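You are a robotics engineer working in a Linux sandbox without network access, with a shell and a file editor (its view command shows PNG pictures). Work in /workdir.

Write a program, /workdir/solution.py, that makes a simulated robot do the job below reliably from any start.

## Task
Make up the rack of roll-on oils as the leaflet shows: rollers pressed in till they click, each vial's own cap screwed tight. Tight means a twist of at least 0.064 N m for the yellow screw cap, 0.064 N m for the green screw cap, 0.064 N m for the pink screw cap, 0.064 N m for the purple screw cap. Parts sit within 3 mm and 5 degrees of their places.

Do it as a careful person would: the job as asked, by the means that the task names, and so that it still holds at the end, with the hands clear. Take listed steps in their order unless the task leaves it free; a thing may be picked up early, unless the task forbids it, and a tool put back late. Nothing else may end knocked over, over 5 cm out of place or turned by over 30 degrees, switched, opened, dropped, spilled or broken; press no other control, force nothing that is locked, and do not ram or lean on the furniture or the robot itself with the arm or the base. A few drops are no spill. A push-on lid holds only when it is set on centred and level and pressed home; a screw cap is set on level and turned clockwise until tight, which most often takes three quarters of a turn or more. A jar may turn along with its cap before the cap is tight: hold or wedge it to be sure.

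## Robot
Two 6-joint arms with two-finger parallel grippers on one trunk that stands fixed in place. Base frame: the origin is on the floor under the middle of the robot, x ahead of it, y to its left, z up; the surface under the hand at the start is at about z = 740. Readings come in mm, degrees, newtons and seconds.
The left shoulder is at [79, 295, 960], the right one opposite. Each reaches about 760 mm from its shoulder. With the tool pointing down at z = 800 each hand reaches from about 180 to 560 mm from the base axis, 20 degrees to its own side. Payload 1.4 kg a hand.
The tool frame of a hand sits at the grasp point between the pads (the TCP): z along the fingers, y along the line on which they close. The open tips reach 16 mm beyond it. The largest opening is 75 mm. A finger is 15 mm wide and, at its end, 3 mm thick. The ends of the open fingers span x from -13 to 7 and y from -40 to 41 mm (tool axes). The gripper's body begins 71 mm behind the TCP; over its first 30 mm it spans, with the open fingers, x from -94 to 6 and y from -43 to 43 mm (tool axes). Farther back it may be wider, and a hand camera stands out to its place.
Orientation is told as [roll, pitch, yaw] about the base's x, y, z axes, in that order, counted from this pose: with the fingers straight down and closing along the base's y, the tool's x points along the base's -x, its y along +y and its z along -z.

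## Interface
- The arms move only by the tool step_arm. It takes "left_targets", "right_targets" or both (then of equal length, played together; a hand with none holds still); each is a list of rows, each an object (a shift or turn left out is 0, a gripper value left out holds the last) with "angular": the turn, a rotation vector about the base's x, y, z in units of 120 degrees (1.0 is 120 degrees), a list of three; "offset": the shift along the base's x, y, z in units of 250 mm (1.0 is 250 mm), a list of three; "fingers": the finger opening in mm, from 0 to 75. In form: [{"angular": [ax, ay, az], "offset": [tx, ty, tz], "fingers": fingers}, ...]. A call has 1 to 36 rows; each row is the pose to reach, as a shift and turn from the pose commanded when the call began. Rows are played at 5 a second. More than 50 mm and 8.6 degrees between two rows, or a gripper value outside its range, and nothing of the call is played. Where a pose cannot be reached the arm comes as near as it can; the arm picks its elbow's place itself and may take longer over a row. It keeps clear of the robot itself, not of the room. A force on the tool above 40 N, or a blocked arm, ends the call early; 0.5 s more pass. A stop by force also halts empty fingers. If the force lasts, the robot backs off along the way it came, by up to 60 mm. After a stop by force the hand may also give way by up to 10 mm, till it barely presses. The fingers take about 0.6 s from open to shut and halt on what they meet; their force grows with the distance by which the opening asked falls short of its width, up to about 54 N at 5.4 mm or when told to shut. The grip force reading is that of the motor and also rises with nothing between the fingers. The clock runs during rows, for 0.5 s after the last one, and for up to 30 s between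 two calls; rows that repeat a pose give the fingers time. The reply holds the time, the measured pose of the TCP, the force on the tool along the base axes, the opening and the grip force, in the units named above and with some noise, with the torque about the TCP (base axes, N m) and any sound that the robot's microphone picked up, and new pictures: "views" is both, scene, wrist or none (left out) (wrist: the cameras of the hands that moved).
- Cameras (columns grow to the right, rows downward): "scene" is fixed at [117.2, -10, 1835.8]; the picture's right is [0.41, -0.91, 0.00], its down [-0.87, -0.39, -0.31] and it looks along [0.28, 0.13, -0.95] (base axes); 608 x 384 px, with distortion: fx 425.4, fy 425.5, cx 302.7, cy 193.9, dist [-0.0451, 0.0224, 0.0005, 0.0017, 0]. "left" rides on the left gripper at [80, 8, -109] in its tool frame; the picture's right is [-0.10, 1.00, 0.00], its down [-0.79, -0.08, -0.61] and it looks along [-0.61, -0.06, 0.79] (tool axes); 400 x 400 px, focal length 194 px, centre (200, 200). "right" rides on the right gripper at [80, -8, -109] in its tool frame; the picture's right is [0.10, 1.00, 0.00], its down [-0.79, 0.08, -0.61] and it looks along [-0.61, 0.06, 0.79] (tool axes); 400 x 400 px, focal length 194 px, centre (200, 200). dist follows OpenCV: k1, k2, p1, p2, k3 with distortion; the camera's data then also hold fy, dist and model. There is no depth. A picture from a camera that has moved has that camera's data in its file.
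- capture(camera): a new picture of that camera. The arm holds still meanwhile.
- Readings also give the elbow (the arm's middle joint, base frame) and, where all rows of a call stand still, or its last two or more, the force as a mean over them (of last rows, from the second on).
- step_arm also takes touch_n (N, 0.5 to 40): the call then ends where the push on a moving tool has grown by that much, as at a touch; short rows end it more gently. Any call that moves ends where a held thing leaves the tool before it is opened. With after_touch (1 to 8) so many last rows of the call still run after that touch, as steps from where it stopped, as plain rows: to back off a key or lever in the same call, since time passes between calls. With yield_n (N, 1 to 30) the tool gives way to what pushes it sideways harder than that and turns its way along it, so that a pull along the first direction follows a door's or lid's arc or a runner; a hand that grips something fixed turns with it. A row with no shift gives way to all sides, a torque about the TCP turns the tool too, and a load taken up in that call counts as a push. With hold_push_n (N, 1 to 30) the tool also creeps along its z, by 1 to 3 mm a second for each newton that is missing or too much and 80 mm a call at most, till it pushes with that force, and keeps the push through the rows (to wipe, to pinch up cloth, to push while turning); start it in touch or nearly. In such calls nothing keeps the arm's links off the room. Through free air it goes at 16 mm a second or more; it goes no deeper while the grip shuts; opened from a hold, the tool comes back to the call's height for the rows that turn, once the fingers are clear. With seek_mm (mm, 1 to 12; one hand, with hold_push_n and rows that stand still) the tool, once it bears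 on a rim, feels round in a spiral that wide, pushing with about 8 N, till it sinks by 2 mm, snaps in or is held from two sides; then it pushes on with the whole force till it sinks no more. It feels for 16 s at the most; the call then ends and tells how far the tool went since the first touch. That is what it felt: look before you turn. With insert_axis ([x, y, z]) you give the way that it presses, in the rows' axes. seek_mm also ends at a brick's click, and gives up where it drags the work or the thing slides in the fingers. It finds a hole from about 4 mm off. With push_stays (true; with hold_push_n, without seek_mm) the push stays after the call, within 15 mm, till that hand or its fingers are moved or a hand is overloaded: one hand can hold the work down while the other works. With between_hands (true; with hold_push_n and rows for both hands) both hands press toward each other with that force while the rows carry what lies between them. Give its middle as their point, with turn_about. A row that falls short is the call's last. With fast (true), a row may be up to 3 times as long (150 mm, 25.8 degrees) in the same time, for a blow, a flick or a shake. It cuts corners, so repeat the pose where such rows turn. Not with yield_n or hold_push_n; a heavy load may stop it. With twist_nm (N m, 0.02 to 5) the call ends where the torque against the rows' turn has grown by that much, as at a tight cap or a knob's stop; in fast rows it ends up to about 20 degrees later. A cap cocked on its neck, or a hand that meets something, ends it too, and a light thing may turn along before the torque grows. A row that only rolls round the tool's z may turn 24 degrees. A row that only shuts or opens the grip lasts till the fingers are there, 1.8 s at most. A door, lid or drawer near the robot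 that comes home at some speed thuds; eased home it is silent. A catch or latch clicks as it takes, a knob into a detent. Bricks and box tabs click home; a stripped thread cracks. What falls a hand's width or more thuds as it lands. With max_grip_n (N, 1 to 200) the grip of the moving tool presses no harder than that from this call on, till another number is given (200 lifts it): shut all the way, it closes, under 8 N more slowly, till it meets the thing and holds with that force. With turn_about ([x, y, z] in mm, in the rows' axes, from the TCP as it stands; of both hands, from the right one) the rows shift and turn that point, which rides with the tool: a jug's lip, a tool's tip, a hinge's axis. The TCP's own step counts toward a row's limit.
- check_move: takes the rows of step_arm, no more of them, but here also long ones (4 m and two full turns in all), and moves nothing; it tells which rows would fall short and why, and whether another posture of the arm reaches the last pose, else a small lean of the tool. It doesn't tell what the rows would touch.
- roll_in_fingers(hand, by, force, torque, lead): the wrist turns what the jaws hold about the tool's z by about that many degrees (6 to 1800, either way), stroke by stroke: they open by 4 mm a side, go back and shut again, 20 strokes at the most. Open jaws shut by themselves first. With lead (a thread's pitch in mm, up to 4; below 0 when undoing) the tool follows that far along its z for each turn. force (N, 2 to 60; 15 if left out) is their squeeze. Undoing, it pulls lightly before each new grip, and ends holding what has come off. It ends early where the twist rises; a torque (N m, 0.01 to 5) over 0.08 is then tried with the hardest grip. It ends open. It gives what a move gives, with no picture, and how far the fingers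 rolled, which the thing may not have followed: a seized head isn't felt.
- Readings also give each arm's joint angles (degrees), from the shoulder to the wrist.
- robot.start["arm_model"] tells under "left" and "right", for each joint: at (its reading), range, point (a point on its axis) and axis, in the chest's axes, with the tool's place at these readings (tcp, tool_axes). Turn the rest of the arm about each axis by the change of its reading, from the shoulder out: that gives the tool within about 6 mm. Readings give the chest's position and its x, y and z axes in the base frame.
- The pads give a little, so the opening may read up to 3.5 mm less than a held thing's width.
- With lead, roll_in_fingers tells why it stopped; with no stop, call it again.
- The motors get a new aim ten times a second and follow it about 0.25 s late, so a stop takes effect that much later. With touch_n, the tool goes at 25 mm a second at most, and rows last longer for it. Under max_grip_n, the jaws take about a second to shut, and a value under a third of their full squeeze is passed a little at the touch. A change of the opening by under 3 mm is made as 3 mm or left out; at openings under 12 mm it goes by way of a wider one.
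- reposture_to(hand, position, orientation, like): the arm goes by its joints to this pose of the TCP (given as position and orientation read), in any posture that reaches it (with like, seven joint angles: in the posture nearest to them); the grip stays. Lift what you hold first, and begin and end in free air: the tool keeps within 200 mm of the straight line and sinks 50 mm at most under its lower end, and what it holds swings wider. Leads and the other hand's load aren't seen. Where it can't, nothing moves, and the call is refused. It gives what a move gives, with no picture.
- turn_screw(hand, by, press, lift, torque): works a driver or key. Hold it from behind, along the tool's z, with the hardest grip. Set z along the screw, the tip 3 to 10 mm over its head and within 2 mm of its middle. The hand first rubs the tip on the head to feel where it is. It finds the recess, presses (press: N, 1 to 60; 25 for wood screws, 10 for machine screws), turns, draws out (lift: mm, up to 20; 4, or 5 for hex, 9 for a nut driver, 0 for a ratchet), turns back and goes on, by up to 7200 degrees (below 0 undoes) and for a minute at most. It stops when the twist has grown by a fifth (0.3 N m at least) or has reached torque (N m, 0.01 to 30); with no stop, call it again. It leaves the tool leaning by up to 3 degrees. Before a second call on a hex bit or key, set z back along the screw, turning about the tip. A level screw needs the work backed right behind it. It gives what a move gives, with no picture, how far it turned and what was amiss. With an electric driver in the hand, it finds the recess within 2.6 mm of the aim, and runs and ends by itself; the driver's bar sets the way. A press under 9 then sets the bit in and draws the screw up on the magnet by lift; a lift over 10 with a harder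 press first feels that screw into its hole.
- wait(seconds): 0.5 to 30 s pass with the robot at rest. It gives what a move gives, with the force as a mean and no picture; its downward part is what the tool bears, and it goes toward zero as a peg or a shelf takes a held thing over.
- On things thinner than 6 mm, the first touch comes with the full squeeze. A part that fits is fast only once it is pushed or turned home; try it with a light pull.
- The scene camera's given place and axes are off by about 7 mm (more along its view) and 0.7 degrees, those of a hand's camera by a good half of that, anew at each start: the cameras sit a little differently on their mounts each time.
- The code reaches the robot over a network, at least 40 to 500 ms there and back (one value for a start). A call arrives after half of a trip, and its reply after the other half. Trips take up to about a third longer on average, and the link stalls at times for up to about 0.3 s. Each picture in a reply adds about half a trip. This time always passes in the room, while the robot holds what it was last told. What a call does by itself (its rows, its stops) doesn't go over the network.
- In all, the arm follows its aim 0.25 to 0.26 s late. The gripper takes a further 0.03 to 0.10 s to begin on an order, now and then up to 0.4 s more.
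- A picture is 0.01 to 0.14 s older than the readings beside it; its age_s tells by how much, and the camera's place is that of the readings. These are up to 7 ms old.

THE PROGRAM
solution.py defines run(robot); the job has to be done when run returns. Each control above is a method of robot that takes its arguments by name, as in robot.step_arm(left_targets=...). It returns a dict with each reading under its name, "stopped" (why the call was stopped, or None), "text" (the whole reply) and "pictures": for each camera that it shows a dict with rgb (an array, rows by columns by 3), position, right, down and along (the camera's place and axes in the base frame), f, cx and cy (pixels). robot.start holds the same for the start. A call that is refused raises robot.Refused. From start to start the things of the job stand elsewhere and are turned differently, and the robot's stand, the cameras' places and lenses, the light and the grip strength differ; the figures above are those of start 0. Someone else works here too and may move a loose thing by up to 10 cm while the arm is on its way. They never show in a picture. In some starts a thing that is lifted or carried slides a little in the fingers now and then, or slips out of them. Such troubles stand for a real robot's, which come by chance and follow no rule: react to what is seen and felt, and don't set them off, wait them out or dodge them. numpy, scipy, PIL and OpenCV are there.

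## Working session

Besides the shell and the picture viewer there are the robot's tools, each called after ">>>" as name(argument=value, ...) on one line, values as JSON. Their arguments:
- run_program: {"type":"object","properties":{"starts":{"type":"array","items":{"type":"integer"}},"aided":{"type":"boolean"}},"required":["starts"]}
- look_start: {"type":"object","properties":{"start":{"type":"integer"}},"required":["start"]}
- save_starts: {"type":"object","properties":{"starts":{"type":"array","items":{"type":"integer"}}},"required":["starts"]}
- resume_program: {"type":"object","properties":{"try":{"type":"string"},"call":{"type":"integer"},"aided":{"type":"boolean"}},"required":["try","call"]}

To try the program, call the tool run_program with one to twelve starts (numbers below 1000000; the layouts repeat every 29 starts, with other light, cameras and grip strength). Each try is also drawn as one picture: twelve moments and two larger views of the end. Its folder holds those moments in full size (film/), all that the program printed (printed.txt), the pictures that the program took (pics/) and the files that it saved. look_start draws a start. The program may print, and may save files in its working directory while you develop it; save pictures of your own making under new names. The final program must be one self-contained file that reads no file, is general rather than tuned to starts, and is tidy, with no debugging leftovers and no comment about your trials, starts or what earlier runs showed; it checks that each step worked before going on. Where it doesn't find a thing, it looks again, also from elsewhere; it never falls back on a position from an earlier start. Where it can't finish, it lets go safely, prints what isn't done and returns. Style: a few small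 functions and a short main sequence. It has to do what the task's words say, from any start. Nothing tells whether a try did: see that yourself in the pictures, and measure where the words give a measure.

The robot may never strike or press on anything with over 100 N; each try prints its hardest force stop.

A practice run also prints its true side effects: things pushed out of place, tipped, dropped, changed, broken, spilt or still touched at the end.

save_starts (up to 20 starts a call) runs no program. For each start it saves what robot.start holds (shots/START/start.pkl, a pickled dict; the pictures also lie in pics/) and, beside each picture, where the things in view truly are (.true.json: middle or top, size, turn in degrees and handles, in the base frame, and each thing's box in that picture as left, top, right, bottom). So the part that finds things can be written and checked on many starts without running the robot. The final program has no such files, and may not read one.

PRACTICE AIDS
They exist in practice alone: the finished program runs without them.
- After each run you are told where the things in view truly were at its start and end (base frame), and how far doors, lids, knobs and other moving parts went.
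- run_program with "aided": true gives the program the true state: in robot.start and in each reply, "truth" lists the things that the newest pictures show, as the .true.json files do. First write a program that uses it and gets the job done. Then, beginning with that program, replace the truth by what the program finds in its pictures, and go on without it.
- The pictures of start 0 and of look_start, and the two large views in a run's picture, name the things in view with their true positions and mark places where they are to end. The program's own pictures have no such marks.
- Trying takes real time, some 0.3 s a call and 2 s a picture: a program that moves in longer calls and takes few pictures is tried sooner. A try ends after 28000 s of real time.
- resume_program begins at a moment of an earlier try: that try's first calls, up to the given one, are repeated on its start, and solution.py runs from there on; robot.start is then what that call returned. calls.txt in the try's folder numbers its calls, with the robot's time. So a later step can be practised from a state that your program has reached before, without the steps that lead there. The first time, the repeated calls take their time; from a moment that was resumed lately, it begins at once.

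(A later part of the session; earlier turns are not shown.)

```bash
cd /workdir/dev/src; cat 60_room.py 65_parts.py
```

```text
# ---------------------------------------------------------------- room to move

# Foot, top and radius of the cylinders that each kind of part fills; its frame lies in the middle of its foot.
CYLINDERS = {'vial': ((0, 59, 14.5), (59, 74, 9.7)), 'roller': ((0, 8, 6.6), (8, 22, 8.4)), 'cap': ((0, 29, 13),)}
LENGTH = {'vial': 74.0, 'roller': 22.0, 'cap': 29.0, 'plate': 14.0}
LEAFLET_HALF_WIDTH, LEAFLET_LEAN, TRUNK_FRONT, TRUNK_HALF_WIDTH = 210, 36, 140, 180
PAD_END = TIP_Z + 2.4


@dataclass(eq=False)
class Part:
    """A part with its pose, if that is known; once it is in the rack, its seat is its pose in the base's frame."""
    kind: str
    colour: str
    pose: np.ndarray = None
    seat: np.ndarray = None
    fast: bool = False

    @property
    def name(self):
        return self.kind if self.kind in ('roller', 'plate') else f'{self.colour} {self.kind}'

    @property
    def middle(self):
        return carry(self.pose, UP * LENGTH[self.kind] / 2)

    def skin(self):
        """Points on its outside, in its own frame."""
        if self.kind == 'plate':
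            return box_corners(np.linspace(-113, 113, 20), (-23, 0, 23), (0,))
        return np.concatenate([ring(8) * radius + UP * z for foot, top, radius in CYLINDERS[self.kind]
                               for z in np.linspace(foot, top, int((top - foot) / 15) + 2)])


def hand_skin(opening, side):
    """Points on the outside of the fingers, the gripper's body, the wrist and the camera."""
    corners = finger_corners(opening, (0, 5, 10, 16, 23, 31, 42, 55, 68, 82))
    corners[:, 0, :, 2] = PAD_END
    across = [corners[:, :, 1] + share * (corners[:, :, 2] - corners[:, :, 1]) for share in (0.25, 0.5, 0.75)]
    body = box_corners(np.linspace(-94, 6, 7), np.linspace(-45, 45, 6), (-68,))
    sides = box_corners((-94, -44, 6), (-45, 0, 45), (-100,))
    wrist = [ring(8) * 36 + (-44, 0, z) for z in (-130, -170, -200)]
    camera = carry(camera_mount(side), box_corners((-17, 0, 17), (-15, 0, 15), (2, -24)))
    rod = box_corners((10, 25, 40, 55), (8 * side,), (-118,))
    return np.concatenate([points.reshape(-1, 3) for points in (corners, *across, body, sides, *wrist, camera, rod)])


def outside(excess):
    """The distance from a box, given how far a point lies beyond it along each axis."""
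    return np.sqrt(sum(np.maximum(each, 0) ** 2 for each in excess)) + np.minimum(np.maximum.reduce(excess), 0)


class Room:
    """What stands where."""

    def __init__(self, calibration):
        self.calibration = calibration
        self.parts = [Part(kind, 'white' if kind == 'roller' else colour) for kind in ('cap', 'vial', 'roller') for colour in COLOURS]
        self.leaflet = shift(x=760) @ turn(z=-90)

    def loose(self, kind=None):
        return [part for part in self.parts if part.seat is None and kind in (None, part.kind)]

    def follow_base(self):
        for part in self.parts:
            if part.seat is not None:
                part.pose = self.calibration.box('base') @ part.seat

    def ground(self, places, radius=0.0):
        """The height of what parts rest on at places: the table, the board or the holes of the block."""
        heights = np.full(len(places), TABLE_Z)
        for name, height, inset in (('board', BOARD_Z, -0.7 * radius), ('block', BLOCK_FLOOR_Z, 8)):
            local = carry(inverse(self.calibration.box(name)), places * (1, 1, 0))
            heights[(np.abs(local[:, :2]) + inset < BOXES[name][:2]).all(1)] = height
        return heights

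    def corners(self, name):
        length, width, foot, top = BOXES[name]
        return carry(self.calibration.box(name), box_corners((-length, length), (-width, width), (foot, top)))

    def from_box(self, name, points):
        length, width, _, top = BOXES[name]
        x, y, z = carry(inverse(self.calibration.box(name)), points).T
        top = RACK_TOP if name == 'base' and self.calibration.plate_seated else top
        return outside([np.abs(x) - length, np.abs(y) - width, z - top])

    def from_ground(self, points):
        return np.minimum.reduce([points[:, 2] - TABLE_Z, self.from_box('board', points), self.from_box('block', points)])

    def from_leaflet(self, points):
        along, behind, z = carry(inverse(self.leaflet), points).T
        lean = np.radians(LEAFLET_LEAN)
        return outside([np.abs(along) - LEAFLET_HALF_WIDTH - 10, (z - TABLE_Z) * np.sin(lean) - behind * np.cos(lean)])

    def from_things(self, points, but=()):
        """The distance of each point from the nearest thing that stands on the board or the table."""
        distance = np.minimum(self.from_leaflet(points), outside([points[:, 0] - TRUNK_FRONT, np.abs(points[:, 1]) - TRUNK_HALF_WIDTH]))
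        low = np.flatnonzero(points[:, 2] < 880)
        for name in self.calibration.boxes - {'board', *but}:
            distance[low] = np.minimum(distance[low], self.from_box(name, points[low]))
        for part in self.parts:
            if part.pose is not None and part not in but:
                near = low[(np.abs(points[low] - part.middle) < 70).all(1)]
                x, y, z = carry(inverse(part.pose), points[near]).T
                for foot, top, radius in CYLINDERS[part.kind]:
                    distance[near] = np.minimum(distance[near], outside([np.hypot(x, y) - radius, foot - z, z - top]))
        return distance

    def gaps(self, poses, skin, but=()):
        """For each pose of a skin, its least distance from the ground and from other things."""
        points = (skin @ poses[:, :3, :3].transpose(0, 2, 1) + poses[:, None, :3, 3]).reshape(-1, 3)
        return (self.from_ground(points).reshape(len(poses), len(skin)).min(1),
                self.from_things(points, but).reshape(len(poses), len(skin)).min(1))


# ---------------------------------------------------------------- finding the round parts

# Each kind's surface as turned stretches: their look, then radius and height at the start and at the end.
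SURFACES = {'vial': (('oil', 0, 2, 12.5, 2), ('oil', 12.5, 2, 12.5, 30.5), ('band', 14.6, 30.5, 14.6, 52.5), ('oil', 12.5, 51, 0, 51)),
            'cap': (('dim', 0, 0, 10.5, 0), ('plain', 10.5, 0, 12.9, 0), ('plain', 12.9, 0, 12.9, 29), ('plain', 12.9, 29, 0, 29)),
            'roller': (('plain', 0, 0, 6.4, 0), ('plain', 6.6, 0, 6.6, 8), ('plain', 6.6, 8, 8.4, 8), ('plain', 8.4, 8, 8.4, 16.5),
                       ('plain', 8.4, 16.5, 5, 18.5), ('dim', 4.6, 18.5, 3.3, 20.7), ('dim', 3.3, 20.7, 0, 22))}
WIDEST = {'vial': (14.6, 30.5, 52.5), 'cap': (12.9, 0, 29), 'roller': (8.4, 8, 16.5)}

SHADING, NORM = 0.7, 0.7
FAIR = {'vial': 0.05, 'cap': 0.45, 'roller': 0.3}
DISC = cv2.getStructuringElement(cv2.MORPH_ELLIPSE, (5, 5))

# The tilts at which each kind comes to rest, with the height of its middle above the ground.
LEANING_VIAL = ((40, 37.7), (55, 33.1), (70, 26.3))
RESTS = {'vial': ((0, 37), (90, 14.5)), 'cap': ((0, 14.5), (90, 13), (180, 14.5)), 'roller': ((0, 11), (90, 8.4), (135, 9.2))}


@cache
def surface(kind, pitch):
    """Points on a kind's surface, their outward normals with the length of their area, and their looks."""
    points, normals, looks = [], [], []
    for look, *ends in SURFACES[kind]:
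        start, end = np.reshape(ends, (2, 2))
        count = int(np.linalg.norm(end - start) / pitch) + 1
        outward, up = (end - start)[::-1] * (1, -1) / count
        for k in range(count):
            radius, z = start + (end - start) * (k + 0.5) / count
            around = carry(turn(z=137.5 * k), ring(int(2 * np.pi * radius / pitch) + 4))
            points.append(around * radius + UP * z)
            normals.append((around * outward + UP * up) * 2 * np.pi * radius / len(around))
            looks += [look] * len(around)
    return np.concatenate(points).astype(np.float32), np.concatenate(normals).astype(np.float32), np.array(looks)


def in_view(kind, poses, picture, pitch):
    """For each pose and each point of a kind's surface: its pixel, and how many pixels it stands for."""
    points, normals, _ = surface(kind, pitch)
    radius, foot, top = WIDEST[kind]
    views = (inverse(poses) @ picture.camera).astype(np.float32)
    rays = views[:, None, :3, 3] - points
    seen = -rays @ views[:, :3, :3]
    depth = np.maximum(seen[..., 2], 20)
    pixels = seen[..., :2] * (FOCAL / depth[..., None]) + CENTRE
    share = (np.clip(points[:, 2], foot, top) - points[:, 2]) / (rays[..., 2] + 1e-6)
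    hidden = (share > 0) & (np.hypot(*(points[:, :2] + share[..., None] * rays[..., :2]).T).T < radius)
    return pixels, np.maximum((rays * normals).sum(2), 0) * FOCAL ** 2 / depth ** 3 * ~hidden * sample(picture.free, pixels)


def agreement(part, poses, pictures, pitch):
    """For each pose: by how many pixels the pictures speak for a part there, and how many it would cover."""
    _, normals, looks = surface(part.kind, pitch)
    votes, area = np.zeros((2, len(poses)))
    for picture in pictures:
        pixels, weight = in_view(part.kind, poses, picture, pitch)
        own = picture.layers[part.colour]
        layers = {**picture.layers, 'plain': own, 'dim': np.maximum(own, 0.8 * picture.layers['dark'])}
        shown = np.zeros_like(weight)
        for look in set(looks):
            shown[:, looks == look] = sample(layers[look], pixels[:, looks == look])
        area += weight.sum(1)
        votes += (weight * (2 * shown - 1)).sum(1)
        if part.kind != 'vial':
            lit = np.where(looks == 'dim', -0.8, poses[:, 2, :3] @ unit(normals).T)
            core = weight * sample(cv2.erode(cv2.morphologyEx(own, cv2.MORPH_CLOSE, DISC), DISC), pixels) ** 2
            votes += SHADING * (weight * shown).sum(1) * correlation(lit, sample(picture.light, pixels), core)
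    return votes, area


def band_colours(vial, pictures):
    """The share of a vial's band that shows each colour."""
    counts, area, band = np.zeros(len(COLOURS)), 30.0, surface('vial', 1.0)[2] == 'band'
    for picture in best_views(pictures, vial.middle, 8):
        pixels, weight = (each[0, band] for each in in_view('vial', vial.pose[None], picture, 1.0))
        counts += [weight @ sample(picture.layers[colour], pixels) for colour in COLOURS]
        area += weight.sum()
    return counts / area


def correlation(first, second, weights):
    weights = weights / (weights.sum(1, keepdims=True) + 1e-6)
    first, second = (each - (weights * each).sum(1, keepdims=True) for each in (first, second))
    return (weights * first * second).sum(1) / np.sqrt(((weights * first ** 2).sum(1) + 0.02) * ((weights * second ** 2).sum(1) + 0.005))


def resting(room, kind, rest, places):
    """The poses of a part at rest, with its middle and heading at places."""
    (tilt, height), poses = rest, np.zeros((len(places), 4, 4))
    cos, sin = np.cos(np.radians(places[:, 2])), np.sin(np.radians(places[:, 2]))
    poses[:, 0, 0], poses[:, 0, 1], poses[:, 1, 0], poses[:, 1, 1], poses[:, 2, 2], poses[:, 3, 3] = cos, -sin, sin, cos, 1, 1
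    poses[:, :2, 3], poses[:, 2, 3] = places[:, :2], room.ground(places, WIDEST[kind][0]) + height
    return poses @ turn(y=tilt) @ shift(z=-LENGTH[kind] / 2)


def combinations(*values):
    return np.stack(np.meshgrid(*values, indexing='ij'), -1).reshape(-1, len(values)).astype(float)


def climb(score, start, steps, rounds):
    """Seeks the highest score near start, with ever shorter steps."""
    best, moves = np.array(start, float), combinations(*[(0, -step, step) if step else (0,) for step in steps])
    for _ in range(4 * rounds):
        k = np.argmax(score(best + moves))
        best += moves[k]
        if k == 0:
            moves, rounds = moves / 2, rounds - 1
        if rounds == 0:
            break
    return best


def best_views(pictures, point, count):
    """The pictures that show a point largest."""
    shown = [p for p in pictures if sample(p.free, project(p.camera, point + 12 * ring(6))).mean() > 0.6]
    return sorted(shown, key=lambda p: np.linalg.norm(p.camera[:3, 3] - point))[:count]


def fit_at_rest(room, part, spot, pictures, reach=8):
    """The poses at rest near a spot, each with its quality; the one that the pictures speak for most comes first."""
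    pitch = WIDEST[part.kind][0] / 8
    pictures, found = best_views(pictures, np.r_[spot[:2], 765], 5), []
    by_leaflet = part.kind == 'vial' and room.from_leaflet(np.r_[spot[:2], 790][None])[0] < 85
    for rest in RESTS[part.kind] + (LEANING_VIAL if by_leaflet else ()):
        def score(places, coarse=1):
            return agreement(part, resting(room, part.kind, rest, places), pictures, coarse * pitch)[0]

        turns = rest[0] % 180 > 0
        places = combinations(*[(-reach, 0, reach)] * 2, range(0, 360 if turns else 1, 20)) + (*spot[:2], 0)
        if part.kind == 'vial' and turns:
            places[:, :2] -= 4.5 * np.c_[np.cos(np.radians(places[:, 2])), np.sin(np.radians(places[:, 2]))]
        rough = climb(lambda places: score(places, 2.5), places[np.argmax(score(places, 2.5))], (4, 4, 10 * turns), 2)
        for flip in (0, 180)[:1 + turns]:
            pose = resting(room, part.kind, rest, climb(score, rough + (0, 0, flip), (1.6, 1.6, 8 * turns), 4)[None])
            votes, area = np.ravel(agreement(part, pose, pictures, pitch))
            found.append((votes / (area + 1) ** NORM, votes / (area + 30), pose[0]))
    return [fit[1:] for fit in sorted(found, key=lambda fit: -fit[0])]


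def settle(room, part, pose, pictures):
    """A pose at rest, shifted and turned about the vertical to where the pictures speak for it most."""
    middle = carry(pose, UP * LENGTH[part.kind] / 2)

    def poses(moves):
        return np.array([shift(x, y) @ about(middle, turn(z=angle)) @ pose for x, y, angle in moves])

    steps = (0.8, 0.8, 4 * (abs(pose[2, 2]) < 0.99))
    return poses([climb(lambda moves: agreement(part, poses(moves), pictures, WIDEST[part.kind][0] / 12)[0], (0, 0, 0), steps, 3)])[0]


def in_fingers(part, hold, picture):
    """How far a held part is seen to lie ahead of where it should, and by how much it is tilted there."""
    if part.kind == 'plate':
        return np.zeros(2)

    def score(moves):
        poses = np.array([picture.tool @ shift(x) @ about((0, 0, 8), turn(y=angle)) @ hold for x, angle in moves])
        return agreement(part, poses, [picture], WIDEST[part.kind][0] / 12)[0]

    return climb(score, (0, 0), (1.6, 6), 4)


def apart(room, part, pictures):
    """The pictures without what could be taken for a part: the base, the leaflet and other parts of like colour."""
    bodies = [room.corners('base')]
    if part.kind != 'vial':
        reach = LEAFLET_HALF_WIDTH + 5
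        bodies.append(carry(room.leaflet @ shift(0, -3, TABLE_Z) @ turn(x=-LEAFLET_LEAN), box_corners((-reach, reach), (0,), (0, 120))))
    bodies += [carry(other.pose, other.skin()) for other in room.parts if other is not part and other.pose is not None
               and (other.colour == part.colour or 'vial' in (part.kind, other.kind))]
    return [picture.without(bodies) for picture in pictures]


def search_part(room, part, pictures):
    """A part's pose anywhere on the table, or None."""
    def blurred(image, width):
        return cv2.GaussianBlur(image, (0, 0), width / CELL)

    on_table = blurred(mosaic(pictures, TABLE_Z, 'white'), 30) < 0.42
    pictures, radius = apart(room, part, pictures), WIDEST[part.kind][0]
    layer, levels = ('oil', (760, 785)) if part.kind == 'vial' else (part.colour, (758,))
    heat = np.max([blurred(image, 0.6 * radius) - blurred(image, 2 * radius) for image in (mosaic(pictures, z, layer) for z in levels)], 0)
    places = np.dstack([GRID, np.full(heat.shape, 765)]).reshape(-1, 3)
    heat *= on_table & (room.from_leaflet(places) > 0).reshape(heat.shape) & (np.abs(GRID[..., 0] - 480) < 265)
    best = (FAIR[part.kind], None)
    for _ in range(3):
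        spot = GRID[np.unravel_index(np.argmax(heat), heat.shape)]
        heat[np.linalg.norm(GRID - spot, axis=-1) < 25] = 0
        best = max(best, fit_at_rest(room, part, spot, pictures)[0], key=lambda fit: fit[0])
        if best[0] > FAIR[part.kind] + 0.35:
            break
    return best[1]
```

```bash
cd /workdir/dev/src; cat 68_plan.py 70_job.py
```

```text
# ---------------------------------------------------------------- planning grips

HOVER, MOVE_COST, SWEEP_STEP = 45.0, 4.0, 6
WIDTH = {'vial': 29.0, 'roller': 16.8, 'cap': 25.8, 'plate': 25.5}
SPARE = {'vial': 14.0, 'roller': 12.0, 'cap': 13.0, 'plate': 24.5}

# Where the fingers may hold each kind: the height on its axis, how far that lies from their ends and from their
# front, and the cost of that choice.
HOLDS = {'vial': ((50, 13, 8, 0), (44, 9, 8, 1)), 'roller': ((15.5, 4, 8, 0), (14, 3, 5, 2)),
         'cap': ((19, 11, 8, 0), (16, 7, 7, 1)), 'plate': ((14, 7, 8, 0),)}


@dataclass
class Grip:
    """A way to hold a part. A loose grip takes it round its middle, however it lies."""
    hold: np.ndarray
    opening: float
    lean: float
    cost: float
    loose: bool = False

    def frame(self, part):
        """What hold places in the tool's frame."""
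        return shift(*part.middle) if self.loose else part.pose


def holding(height, depth, inset, lean):
    return shift(FINGER_FRONT - inset, 0, PAD_END - depth) @ inverse(tool_pose((0, 0, height), 0, lean))


def grips(kind):
    """The ways to hold a kind: the plate by its middle bridge, the others across their axis."""
    leans = range(0, 46, 5) if kind == 'plate' else (*range(-50, 61, 5), *range(70, 141, 10), *range(-140, -59, 10))
    across = turn(z=90 if kind == 'plate' else 0)
    return [Grip(holding(height, depth, inset, lean) @ across, WIDTH[kind] + SPARE[kind], lean, cost)
            for lean in leans for height, depth, inset, cost in HOLDS[kind]]


def loose_grips(part):
    """The ways to take a part so that the fingers' lowest corner lies right below its middle."""
    opening = WIDTH[part.kind] + SPARE[part.kind] if part.pose[2, 2] > 0.99 else np.hypot(WIDTH[part.kind], LENGTH[part.kind]) + 9
    ways = []
    for lean in np.arange(0, 61, 2.5):
        for share, cost in ((0.85, 0), (0.65, 1), (0.45, 3), (0.2, 6)):
            depth = share * WIDTH[part.kind] / 2 / (np.cos(np.radians(lean)) + np.sin(np.radians(lean)))
            ways.append(Grip(holding(0, depth, np.clip(depth, 4, 8), lean), min(opening, 75), lean, cost, True))
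    return ways


def tool_costs(room, side, tools, opening, but):
    """How awkward each pose of the tool is; infinite where it is out of reach or where the hand meets something."""
    leeway = np.minimum(*(room.calibration.leeway(side, shift(z=up) @ tools) for up in (0, HOVER)))
    costs = np.where((leeway > 3) & (tools[:, 2, 2] < -0.4), 8 * ramp(leeway, 18, 3) ** 2, np.inf)
    tried = np.isfinite(costs)
    ground, things = room.gaps(tools[tried], hand_skin(opening, side), but)
    joints = room.calibration.true_joints(side, tools[tried])
    costs[tried] += (np.where((ground > 0) & (things > 2), 1.5 * ramp(ground, 3, 0) + 8 * ramp(things, 12, 2) ** 2, np.inf)
                     + (joints[:, 5] / 100) ** 2 + ((joints[:, 4] - 90) / 60) ** 2 + (tools[tried][:, 2, 1] / 0.25) ** 2)
    return costs


def best_tools(room, side, part, frame, ways, but=()):
    """For each way to hold a part in a frame: the best pose of the tool round the frame's axis, and its cost."""
    spins = np.array([turn(z=angle) for angle in ((0, 180) if part.kind == 'plate' else np.arange(0, 360, 7.5))])
    tools = frame @ spins @ inverse(np.array([way.hold for way in ways]))[:, None]
    in_block = ('block',) * int(room.ground(frame[None, :3, 3])[0] == BLOCK_FLOOR_Z)
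    costs = tool_costs(room, side, tools.reshape(-1, 4, 4), ways[0].opening, (part, part.kind, *in_block, *but))
    costs = costs.reshape(len(ways), len(spins))
    return tools[np.arange(len(ways)), costs.argmin(1)], costs.min(1)


def grip_costs(room, part, frame, ways, but=()):
    """The cost of each way to hold a part in a frame, for each arm."""
    return np.array([best_tools(room, side, part, frame, ways, but)[1] + [way.cost / 2 for way in ways] for side in HAND])


def free_spots(room, part, count):
    """Level places within easy reach of both arms that lie well away from other things and from each other."""
    spots = combinations(range(300, 561, 20), range(-240, 241, 20), (BOARD_Z + 10,))
    level = np.ptp([room.ground(spots + LENGTH[part.kind] * 0.8 * way) for way in ring(8)], axis=0) == 0
    merit = np.minimum(room.from_things(spots, (part,)), 90) - 0.15 * np.linalg.norm(spots - (330, 0, 760), axis=1) - 999 * ~level
    chosen = []
    for _ in range(count):
        chosen.append(spots[np.argmax(merit)])
        merit[np.linalg.norm(spots - chosen[-1], axis=1) < 90] = -999
    return np.array(chosen) * (1, 1, 0)


def routes(room, part, goal, but, ways):
    """Places to take a part to, and the whole cost of reaching a goal by way of each place, arm and first grip.

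    The last move starts upright. Where that needs it, the part is stood up on a free spot, or first laid down there."""
    last = np.array([((way.lean - 10) / 14) ** 2 + 2 * way.cost if 0 <= way.lean <= 45 else np.inf for way in ways])
    places, tables = [goal], [grip_costs(room, part, goal, ways, but) + last]
    start = grip_costs(room, part, part.pose, ways)
    for tier in range(1 if part.kind == 'plate' else 3):
        if tier:
            spots = free_spots(room, part, 4 // tier)
            spots = np.concatenate([spots + UP * heading for heading in range(0, 360 if tier == 2 else 1, 45)])
            places += list(resting(room, part.kind, RESTS[part.kind][tier - 1], spots))
            tables += [grip_costs(room, part, pose, ways) for pose in places[len(tables):]]
        links = (np.array([start, *tables[1:]])[:, None] + np.array(tables)) + MOVE_COST
        links[[pose[2, 2] < 0.99 for pose in (part.pose, *places[1:])], 0] = np.inf
        onward = np.r_[0, np.full(len(places) - 1, np.inf)]
        for _ in range(3):
            onward[1:] = (links[1:].min((2, 3)) + onward).min(1)
        total = links[0] + onward[:, None, None]
        if total.min() < MOVE_COST * (tier + 2.2):
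            break
    return places, total


def hauls(room, part, ways):
    """Free spots to bring a part to as it lies, and the cost of each spot, arm and loose grip."""
    spots = free_spots(room, part, 3)
    above = part.middle[2] - room.ground(part.middle[None], WIDTH[part.kind] / 2)[0]
    places = [shift(x, y, z + above) for (x, y, _), z in zip(spots, room.ground(spots))]
    return places, grip_costs(room, part, shift(*part.middle), ways) + np.array([grip_costs(room, part, place, ways) for place in places])


def next_move(room, part, goal, but, failures):
    """The arm, the grip and the place of the first move on the way to a goal. Each failure makes the choice bolder."""
    ways = grips(part.kind)
    places, total = routes(room, part, goal, but, ways)
    if not np.isfinite(total.min()) and part.kind != 'plate':
        ways = loose_grips(part)
        places, total = hauls(room, part, ways)
    if not np.isfinite(total.min()):
        raise Trouble(f'there is no way to grip the {part.name}')
    whim = np.random.default_rng(failures).random(total.shape) * min(max(failures - 1, 0), 4)
    place, side, way = np.unravel_index(np.argmin(total + whim), total.shape)
    return list(HAND)[side], ways[way], places[place]


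def best_sweep(room, part, force, but):
    """The arm and the poses of its tool on a long clockwise turn round a part in the rack, fit to bear down with a force."""
    height, depth, inset, _ = HOLDS[part.kind][0]
    spins, best = np.array([turn(z=angle) for angle in np.arange(270, -270, -SWEEP_STEP)]), (-np.inf, None, None)
    for side in HAND:
        for lean in range(0, 36, 5):
            hold = holding(height, depth, inset, lean)
            tools = shift(*part.pose[:3, 3]) @ spins @ inverse(hold)
            good = np.isfinite(tool_costs(room, side, tools, WIDTH[part.kind] + SPARE[part.kind], (part, *but)))
            good[good] = room.calibration.leeway(side, tools[good]) > 7
            for k in np.flatnonzero(good):
                aim = bearing_down(room.calibration, side, tools[k], force, hold[:3, 3])
                good[k] = np.minimum(aim - JOINT_LOW, JOINT_HIGH - aim).min() > 3
            sixth = np.nan_to_num(room.calibration.true_joints(side, tools)[:, 5])
            for run in np.split(np.arange(len(good)), np.flatnonzero(np.diff(good) | (np.abs(np.diff(sixth)) > 30)) + 1):
                spare = max(len(run) - 190 // SWEEP_STEP, 0) // 2
                run = run[spare:len(run) - spare]
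                if good[run[0]] and len(run) > 4 and len(run) * SWEEP_STEP - 3 * lean > best[0]:
                    best = len(run) * SWEEP_STEP - 3 * lean, side, tools[run]
    if best[1] is None:
        raise Trouble(f'there is no way to grip the {part.name} in the rack')
    return best[1:]


# ---------------------------------------------------------------- hands at work

SURVEY = {LEFT: ((340, 440, -30, -15), (500, 440, -90, -15), (500, 260, -120, -15), (500, 150, -25, 25),
                 (500, 80, 90, -15), (500, 200, 90, -15), (500, 380, 120, -15)),
          RIGHT: ((420, -380, -90, -15), (420, -140, -90, -15), (340, -20, 0, 0), (500, -280, 0, 25),
                  (500, -320, 90, -15), (540, -260, 120, -15), (500, -140, 120, -15))}
SURVEY_CHANGES = ((0, 0, 0, 0), (-50, 50, 15, 25), (-50, -50, 15, -25))
SQUEEZE = {'vial': 25, 'roller': 30, 'cap': 20, 'plate': 30}
PECKS = [np.zeros(3), *2.5 * ring(6)[[0, 3, 1, 4, 2, 5]], *4.5 * ring(4)]


@dataclass
class Load:
    """A part in an arm's fingers: its pose in the tool's frame, and the tool's pose when it was taken."""
    arm: Arm
    part: Part
    grip: Grip
    hold: np.ndarray
    origin: np.ndarray
    first_sight: np.ndarray = None


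class Bench:
    """Both arms and what they know of the room."""

    def __init__(self, robot):
        self.calibration = Calibration()
        self.room = Room(self.calibration)
        self.arms = {side: Arm(robot, side, self.calibration) for side in HAND}
        self.refused, self.load, self.failures, self.unsure = robot.Refused, None, 0, True

    # ------------------------------------------------------------ going and looking

    def park(self, arm):
        if np.linalg.norm(forward(arm.side, arm.aim)[0][:3, 3] - PARKED[arm.side][:3, 3]) > 70:
            self.travel(arm, PARKED[arm.side], 75)

    def go(self, arm, pose, fingers=None):
        self.park(self.arms[-arm.side])
        self.travel(arm, pose, fingers)

    def travel(self, arm, pose, fingers):
        """Takes the tool to a pose through free air, over the things on the way."""
        start, end = arm.aim, self.calibration.readings(arm.side, pose)
        skin, but = hand_skin(max(arm.opening, fingers or 0), arm.side), ()
        if self.load and self.load.arm is arm:
            skin, but = np.concatenate([skin, carry(self.load.hold, self.load.part.skin())]), (self.load.part,)
        best = None
        for lift in (0, 3, 6, 9, 13, 18):
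            raised = np.array([0, -lift, 0, 0, 0, 0])
            path = joint_path(arm.side, [start, start + raised, end + raised, end] if lift else [start, end])
            tools = np.array([self.calibration.tool(arm.side, q) for q in [start, *joint_path(arm.side, [start, *path], 10)]])
            gaps = np.minimum(*self.room.gaps(tools, skin, but))
            steps = np.arange(len(gaps))
            shortfall = (np.minimum(22, np.minimum(gaps[0] - 3 + steps, gaps[-1] - 3 + steps[::-1])) - gaps).max()
            if best is None or shortfall < best[0]:
                best = shortfall, path
            if shortfall <= 0:
                break
        arm.play(best[1] + best[1][-1:], fingers)

    def viewpoint(self, arm, tool):
        """A pose farther off than hovering over a tool's pose, where the open hand has room."""
        views = np.array([shift(z=HOVER + up) @ tool @ shift(z=-back) for up, back in ((70, 0), (45, 35), (25, 45), (25, 0), (0, 0))])
        gaps = np.minimum(*self.room.gaps(views, hand_skin(75, arm.side)))
        return views[np.argmax(np.minimum(gaps, 15) - 99 * (self.calibration.leeway(arm.side, views) < 3))]

    def look(self, arm, box=None):
        """Takes a picture and learns from it; a box that is named is measured anew."""
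        for name in self.calibration.boxes - {'board'}:
            self.calibration.loosen(name, (3, 3, 1) if name == box else (0.5, 0.5, 0.2))
        picture = arm.picture()
        picture.support = self.calibration.learn(picture, [*self.calibration.boxes] + ['tool'] * (arm.opening > 70), (9, 4, 2))
        self.room.follow_base()
        return picture

    def check_box(self, name, pictures):
        sides, ends = sum(picture.support[name] for picture in pictures)
        if sides < 20 or ends < 5:
            raise Trouble(f'the {name} is no longer where it was')

    def tour(self, change):
        """Pictures of the whole table from both hands' cameras."""
        pictures = []
        for side, arm in self.arms.items():
            for x, y, heading, lean in SURVEY[side]:
                pose = tool_pose(np.add((x, y, 930), change[:3]), heading + change[3], lean)
                if self.calibration.leeway(side, pose) > 1:
                    self.go(arm, pose, 75)
                    pictures.append(arm.picture())
            self.calibration.learn(pictures[-1], ['tool'], (14, 8, 4, 2))
        return pictures

    def find_boxes(self, pictures):
        if 'board' not in self.calibration.boxes:
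            self.calibration.find_board(pictures)
        for picture in pictures:
            self.calibration.place(picture, 8)
        for name in ('base', 'block') if self.calibration.plate_seated else ('base', 'block', 'plate'):
            self.calibration.set_box(name, search_box(self.calibration, name, pictures)[0])
        for picture in pictures:
            self.calibration.learn(picture, [*self.calibration.boxes, 'tool'], (8, 4, 2))
        self.room.leaflet = search_leaflet(pictures)
        self.room.follow_base()

    def survey(self):
        """Finds all that is not in the rack yet. What is missing is looked for again from elsewhere."""
        room, pictures = self.room, []
        for count in range(len(SURVEY_CHANGES)):
            fresh = self.tour(SURVEY_CHANGES[(count + self.failures // 2) % len(SURVEY_CHANGES)])
            self.find_boxes(fresh)
            pictures = fresh + pictures[:len(fresh)]
            for part in room.loose():
                part.pose = None
            for part in room.loose():
                part.pose = search_part(room, part, pictures)
            if all(part.pose is not None for part in room.loose()):
                break
        vials = room.loose('vial')
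        shares = [dict(zip(COLOURS, np.zeros(4) if vial.pose is None else band_colours(vial, apart(room, vial, pictures))))
                  for vial in vials]
        order = max(permutations(vial.colour for vial in vials), key=lambda order: sum(map(dict.get, shares, order)))
        for vial, colour in zip(vials, order):
            vial.colour = colour

    def locate(self, part, pictures):
        """Measures a part's pose in close pictures."""
        if part.kind == 'plate':
            self.check_box('plate', pictures[-1:])
            part.pose = self.calibration.box('plate') @ shift(z=BOARD_Z)
            return
        pictures = apart(self.room, part, pictures)
        quality, pose = fit_at_rest(self.room, part, part.middle, pictures)[0]
        if quality < FAIR[part.kind]:
            raise Trouble(f'the {part.name} is no longer where it was')
        part.pose = settle(self.room, part, pose, pictures[-2:])
        if part.kind == 'vial':
            shares = band_colours(part, pictures)
            if shares.max() > 0.05 + shares[COLOURS.index(part.colour)]:
                raise Trouble(f'the {part.name} has another colour')

    # ------------------------------------------------------------ taking and putting

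    def tool_for(self, arm, part, frame, grip, but=()):
        tools, costs = best_tools(self.room, arm.side, part, frame, [grip], but)
        return tools[0] if np.isfinite(costs[0]) else None

    def approach(self, part, seat, but):
        """Plans a part's next move and hovers over it, planning anew if it lies otherwise than thought."""
        pictures = []
        for _ in range(5):
            goal = self.calibration.box('base') @ seat
            side, grip, place = next_move(self.room, part, goal, but, self.failures)
            arm, planned = self.arms[side], part.pose
            tool = self.tool_for(arm, part, grip.frame(part), grip)
            for far in (True, False):
                self.go(arm, self.viewpoint(arm, tool) if far else shift(z=HOVER) @ tool, 75 if far else grip.opening)
                pictures = [*pictures[-4:], self.look(arm, part.kind)]
                self.locate(part, pictures)
                before, tool = tool, self.tool_for(arm, part, grip.frame(part), grip)
                if tool is None or part.pose[:3, 2] @ planned[:3, 2] < 0.9 or np.linalg.norm((tool - before)[:3, 3]) > 25:
                    break
            else:
                return arm, grip, tool, None if place is goal else place
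        raise Trouble(f'it stays unclear how the {part.name} lies')

    def pick(self, arm, part, grip, tool):
        arm.slide(shift(z=HOVER - 5) @ tool)
        if arm.ease(tool) > 3.5:
            raise Trouble(f'the fingers met something on their way to the {part.name}')
        arm.grip(0, SQUEEZE[part.kind], 6)
        low, high = (WIDTH[part.kind] - 6, grip.opening - 6) if grip.loose else (WIDTH[part.kind] - 3.5, WIDTH[part.kind] + 1.5)
        if not low < arm.opening < high:
            raise Trouble(f'the fingers did not close on the {part.name}')
        off = inverse(arm.tool) @ tool
        kept = shift(off[0, 3], 0, off[2, 3]) @ turn(y=turn_between(np.eye(4), off)[1])
        hold = kept @ (inverse(tool) @ part.pose if grip.loose else grip.hold)
        self.load = Load(arm, part, replace(grip, hold=kept @ grip.hold), hold, arm.tool)
        self.calibration.boxes.discard(part.kind)
        arm.slide(shift(z=HOVER) @ arm.tool)
        self.load.first_sight = in_fingers(part, hold, arm.picture())

    def check_load(self, picture):
        """Makes sure that the load sits in the fingers as it did."""
        load = self.load
        slide, tilt = np.abs(in_fingers(load.part, load.hold, picture) - load.first_sight)
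        if load.arm.opening < WIDTH[load.part.kind] - 6 or slide > 99 or tilt > 99:
            raise Trouble(f'the {load.part.name} has slid in the fingers')

    def release(self, seat=None):
        arm, part = self.load.arm, self.load.part
        part.pose, part.seat, self.load = arm.tool @ self.load.hold, seat, None
        self.withdraw(arm, arm.opening + min(SPARE[part.kind], 13))

    def withdraw(self, arm, opening):
        arm.grip(opening)
        arm.play(shaken(arm.through([shift(z=HOVER) @ arm.tool], 6), fading=1))

    def put_down(self, tool):
        arm = self.load.arm
        self.go(arm, shift(z=HOVER) @ tool)
        arm.ease(shift(z=-1) @ tool)
        self.release()

    def fetch(self, part, seat, but):
        """Takes a part up in a grip that suits its seat, after standing it up or bringing it nearer if need be."""
        for _ in range(7):
            arm, grip, tool, place = self.approach(part, seat, but)
            self.pick(arm, part, grip, tool)
            if place is None:
                return arm
            self.put_down(best_tools(self.room, arm.side, part, place, [self.load.grip])[0][0])
        raise Trouble(f'the {part.name} does not stand up')

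    def hover(self, seat, but, entry):
        """Brings the load over its seat, measuring where the base is. Gives the tool's pose at the seat."""
        arm, part, pictures = self.load.arm, self.load.part, []

        def at_seat():
            return best_tools(self.room, arm.side, part, self.calibration.box('base') @ seat, [self.load.grip], but)[0][0]

        for height in (35, 6):
            self.go(arm, shift(z=entry + height) @ at_seat())
            pictures.append(self.look(arm, 'base'))
            self.check_box('base', pictures)
        self.check_load(pictures[-1])
        return at_seat()

    def lower_in(self, tool, entry, depth, limit):
        """Lowers the load from above the rim, here and there round about, till it sinks in. Gives where it did."""
        arm = self.load.arm
        for peck in PECKS:
            arm.ease(shift(*peck + UP * entry) @ tool, 4)
            if arm.ease(shift(*peck + UP * depth) @ tool, 2) < limit:
                return shift(*peck) @ tool
            arm.slide(shift(*peck + UP * entry) @ tool, 4)
        raise Trouble(f'the {self.load.part.name} does not go in')

    def take_hold(self, part, force, but):
        """Sets the open fingers round a part in the rack. Gives the arm and the poses of a clockwise turn."""
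        side, sweep = best_sweep(self.room, part, force, but)
        arm, planned, pictures = self.arms[side], part.pose, []
        for height in (HOVER, 22):
            self.go(arm, shift(z=height) @ part.pose @ inverse(planned) @ sweep[0], WIDTH[part.kind] + SPARE[part.kind])
            pictures.append(self.look(arm, 'base'))
            self.check_box('base', pictures)
        sweep = shift(*(part.pose - planned)[:3, 3]) @ sweep
        if arm.ease(sweep[0], 4) > 4:
            raise Trouble(f'the fingers met something on their way to the {part.name}')
        return arm, sweep

    def let_go(self):
        """After trouble: puts a load back where it was taken, and brings the hands clear."""
        for arm in self.arms.values():
            with suppress(Trouble):
                arm.play(list(np.linspace(arm.aim, arm.q, 5)) if self.load is None else [arm.aim])
                if self.load and self.load.arm is arm and arm.opening > 8:
                    arm.slide(shift(z=HOVER) @ arm.tool, 6)
                    arm.reposture(forward(arm.side, arm.q)[0])
                    self.put_down(self.load.origin)
            with suppress(Trouble):
                if arm.tool[2, 3] < 900:
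                    self.withdraw(arm, max(arm.opening, 20) + 12)
            arm.reposture(forward(arm.side, arm.q)[0])
        self.load = None
```

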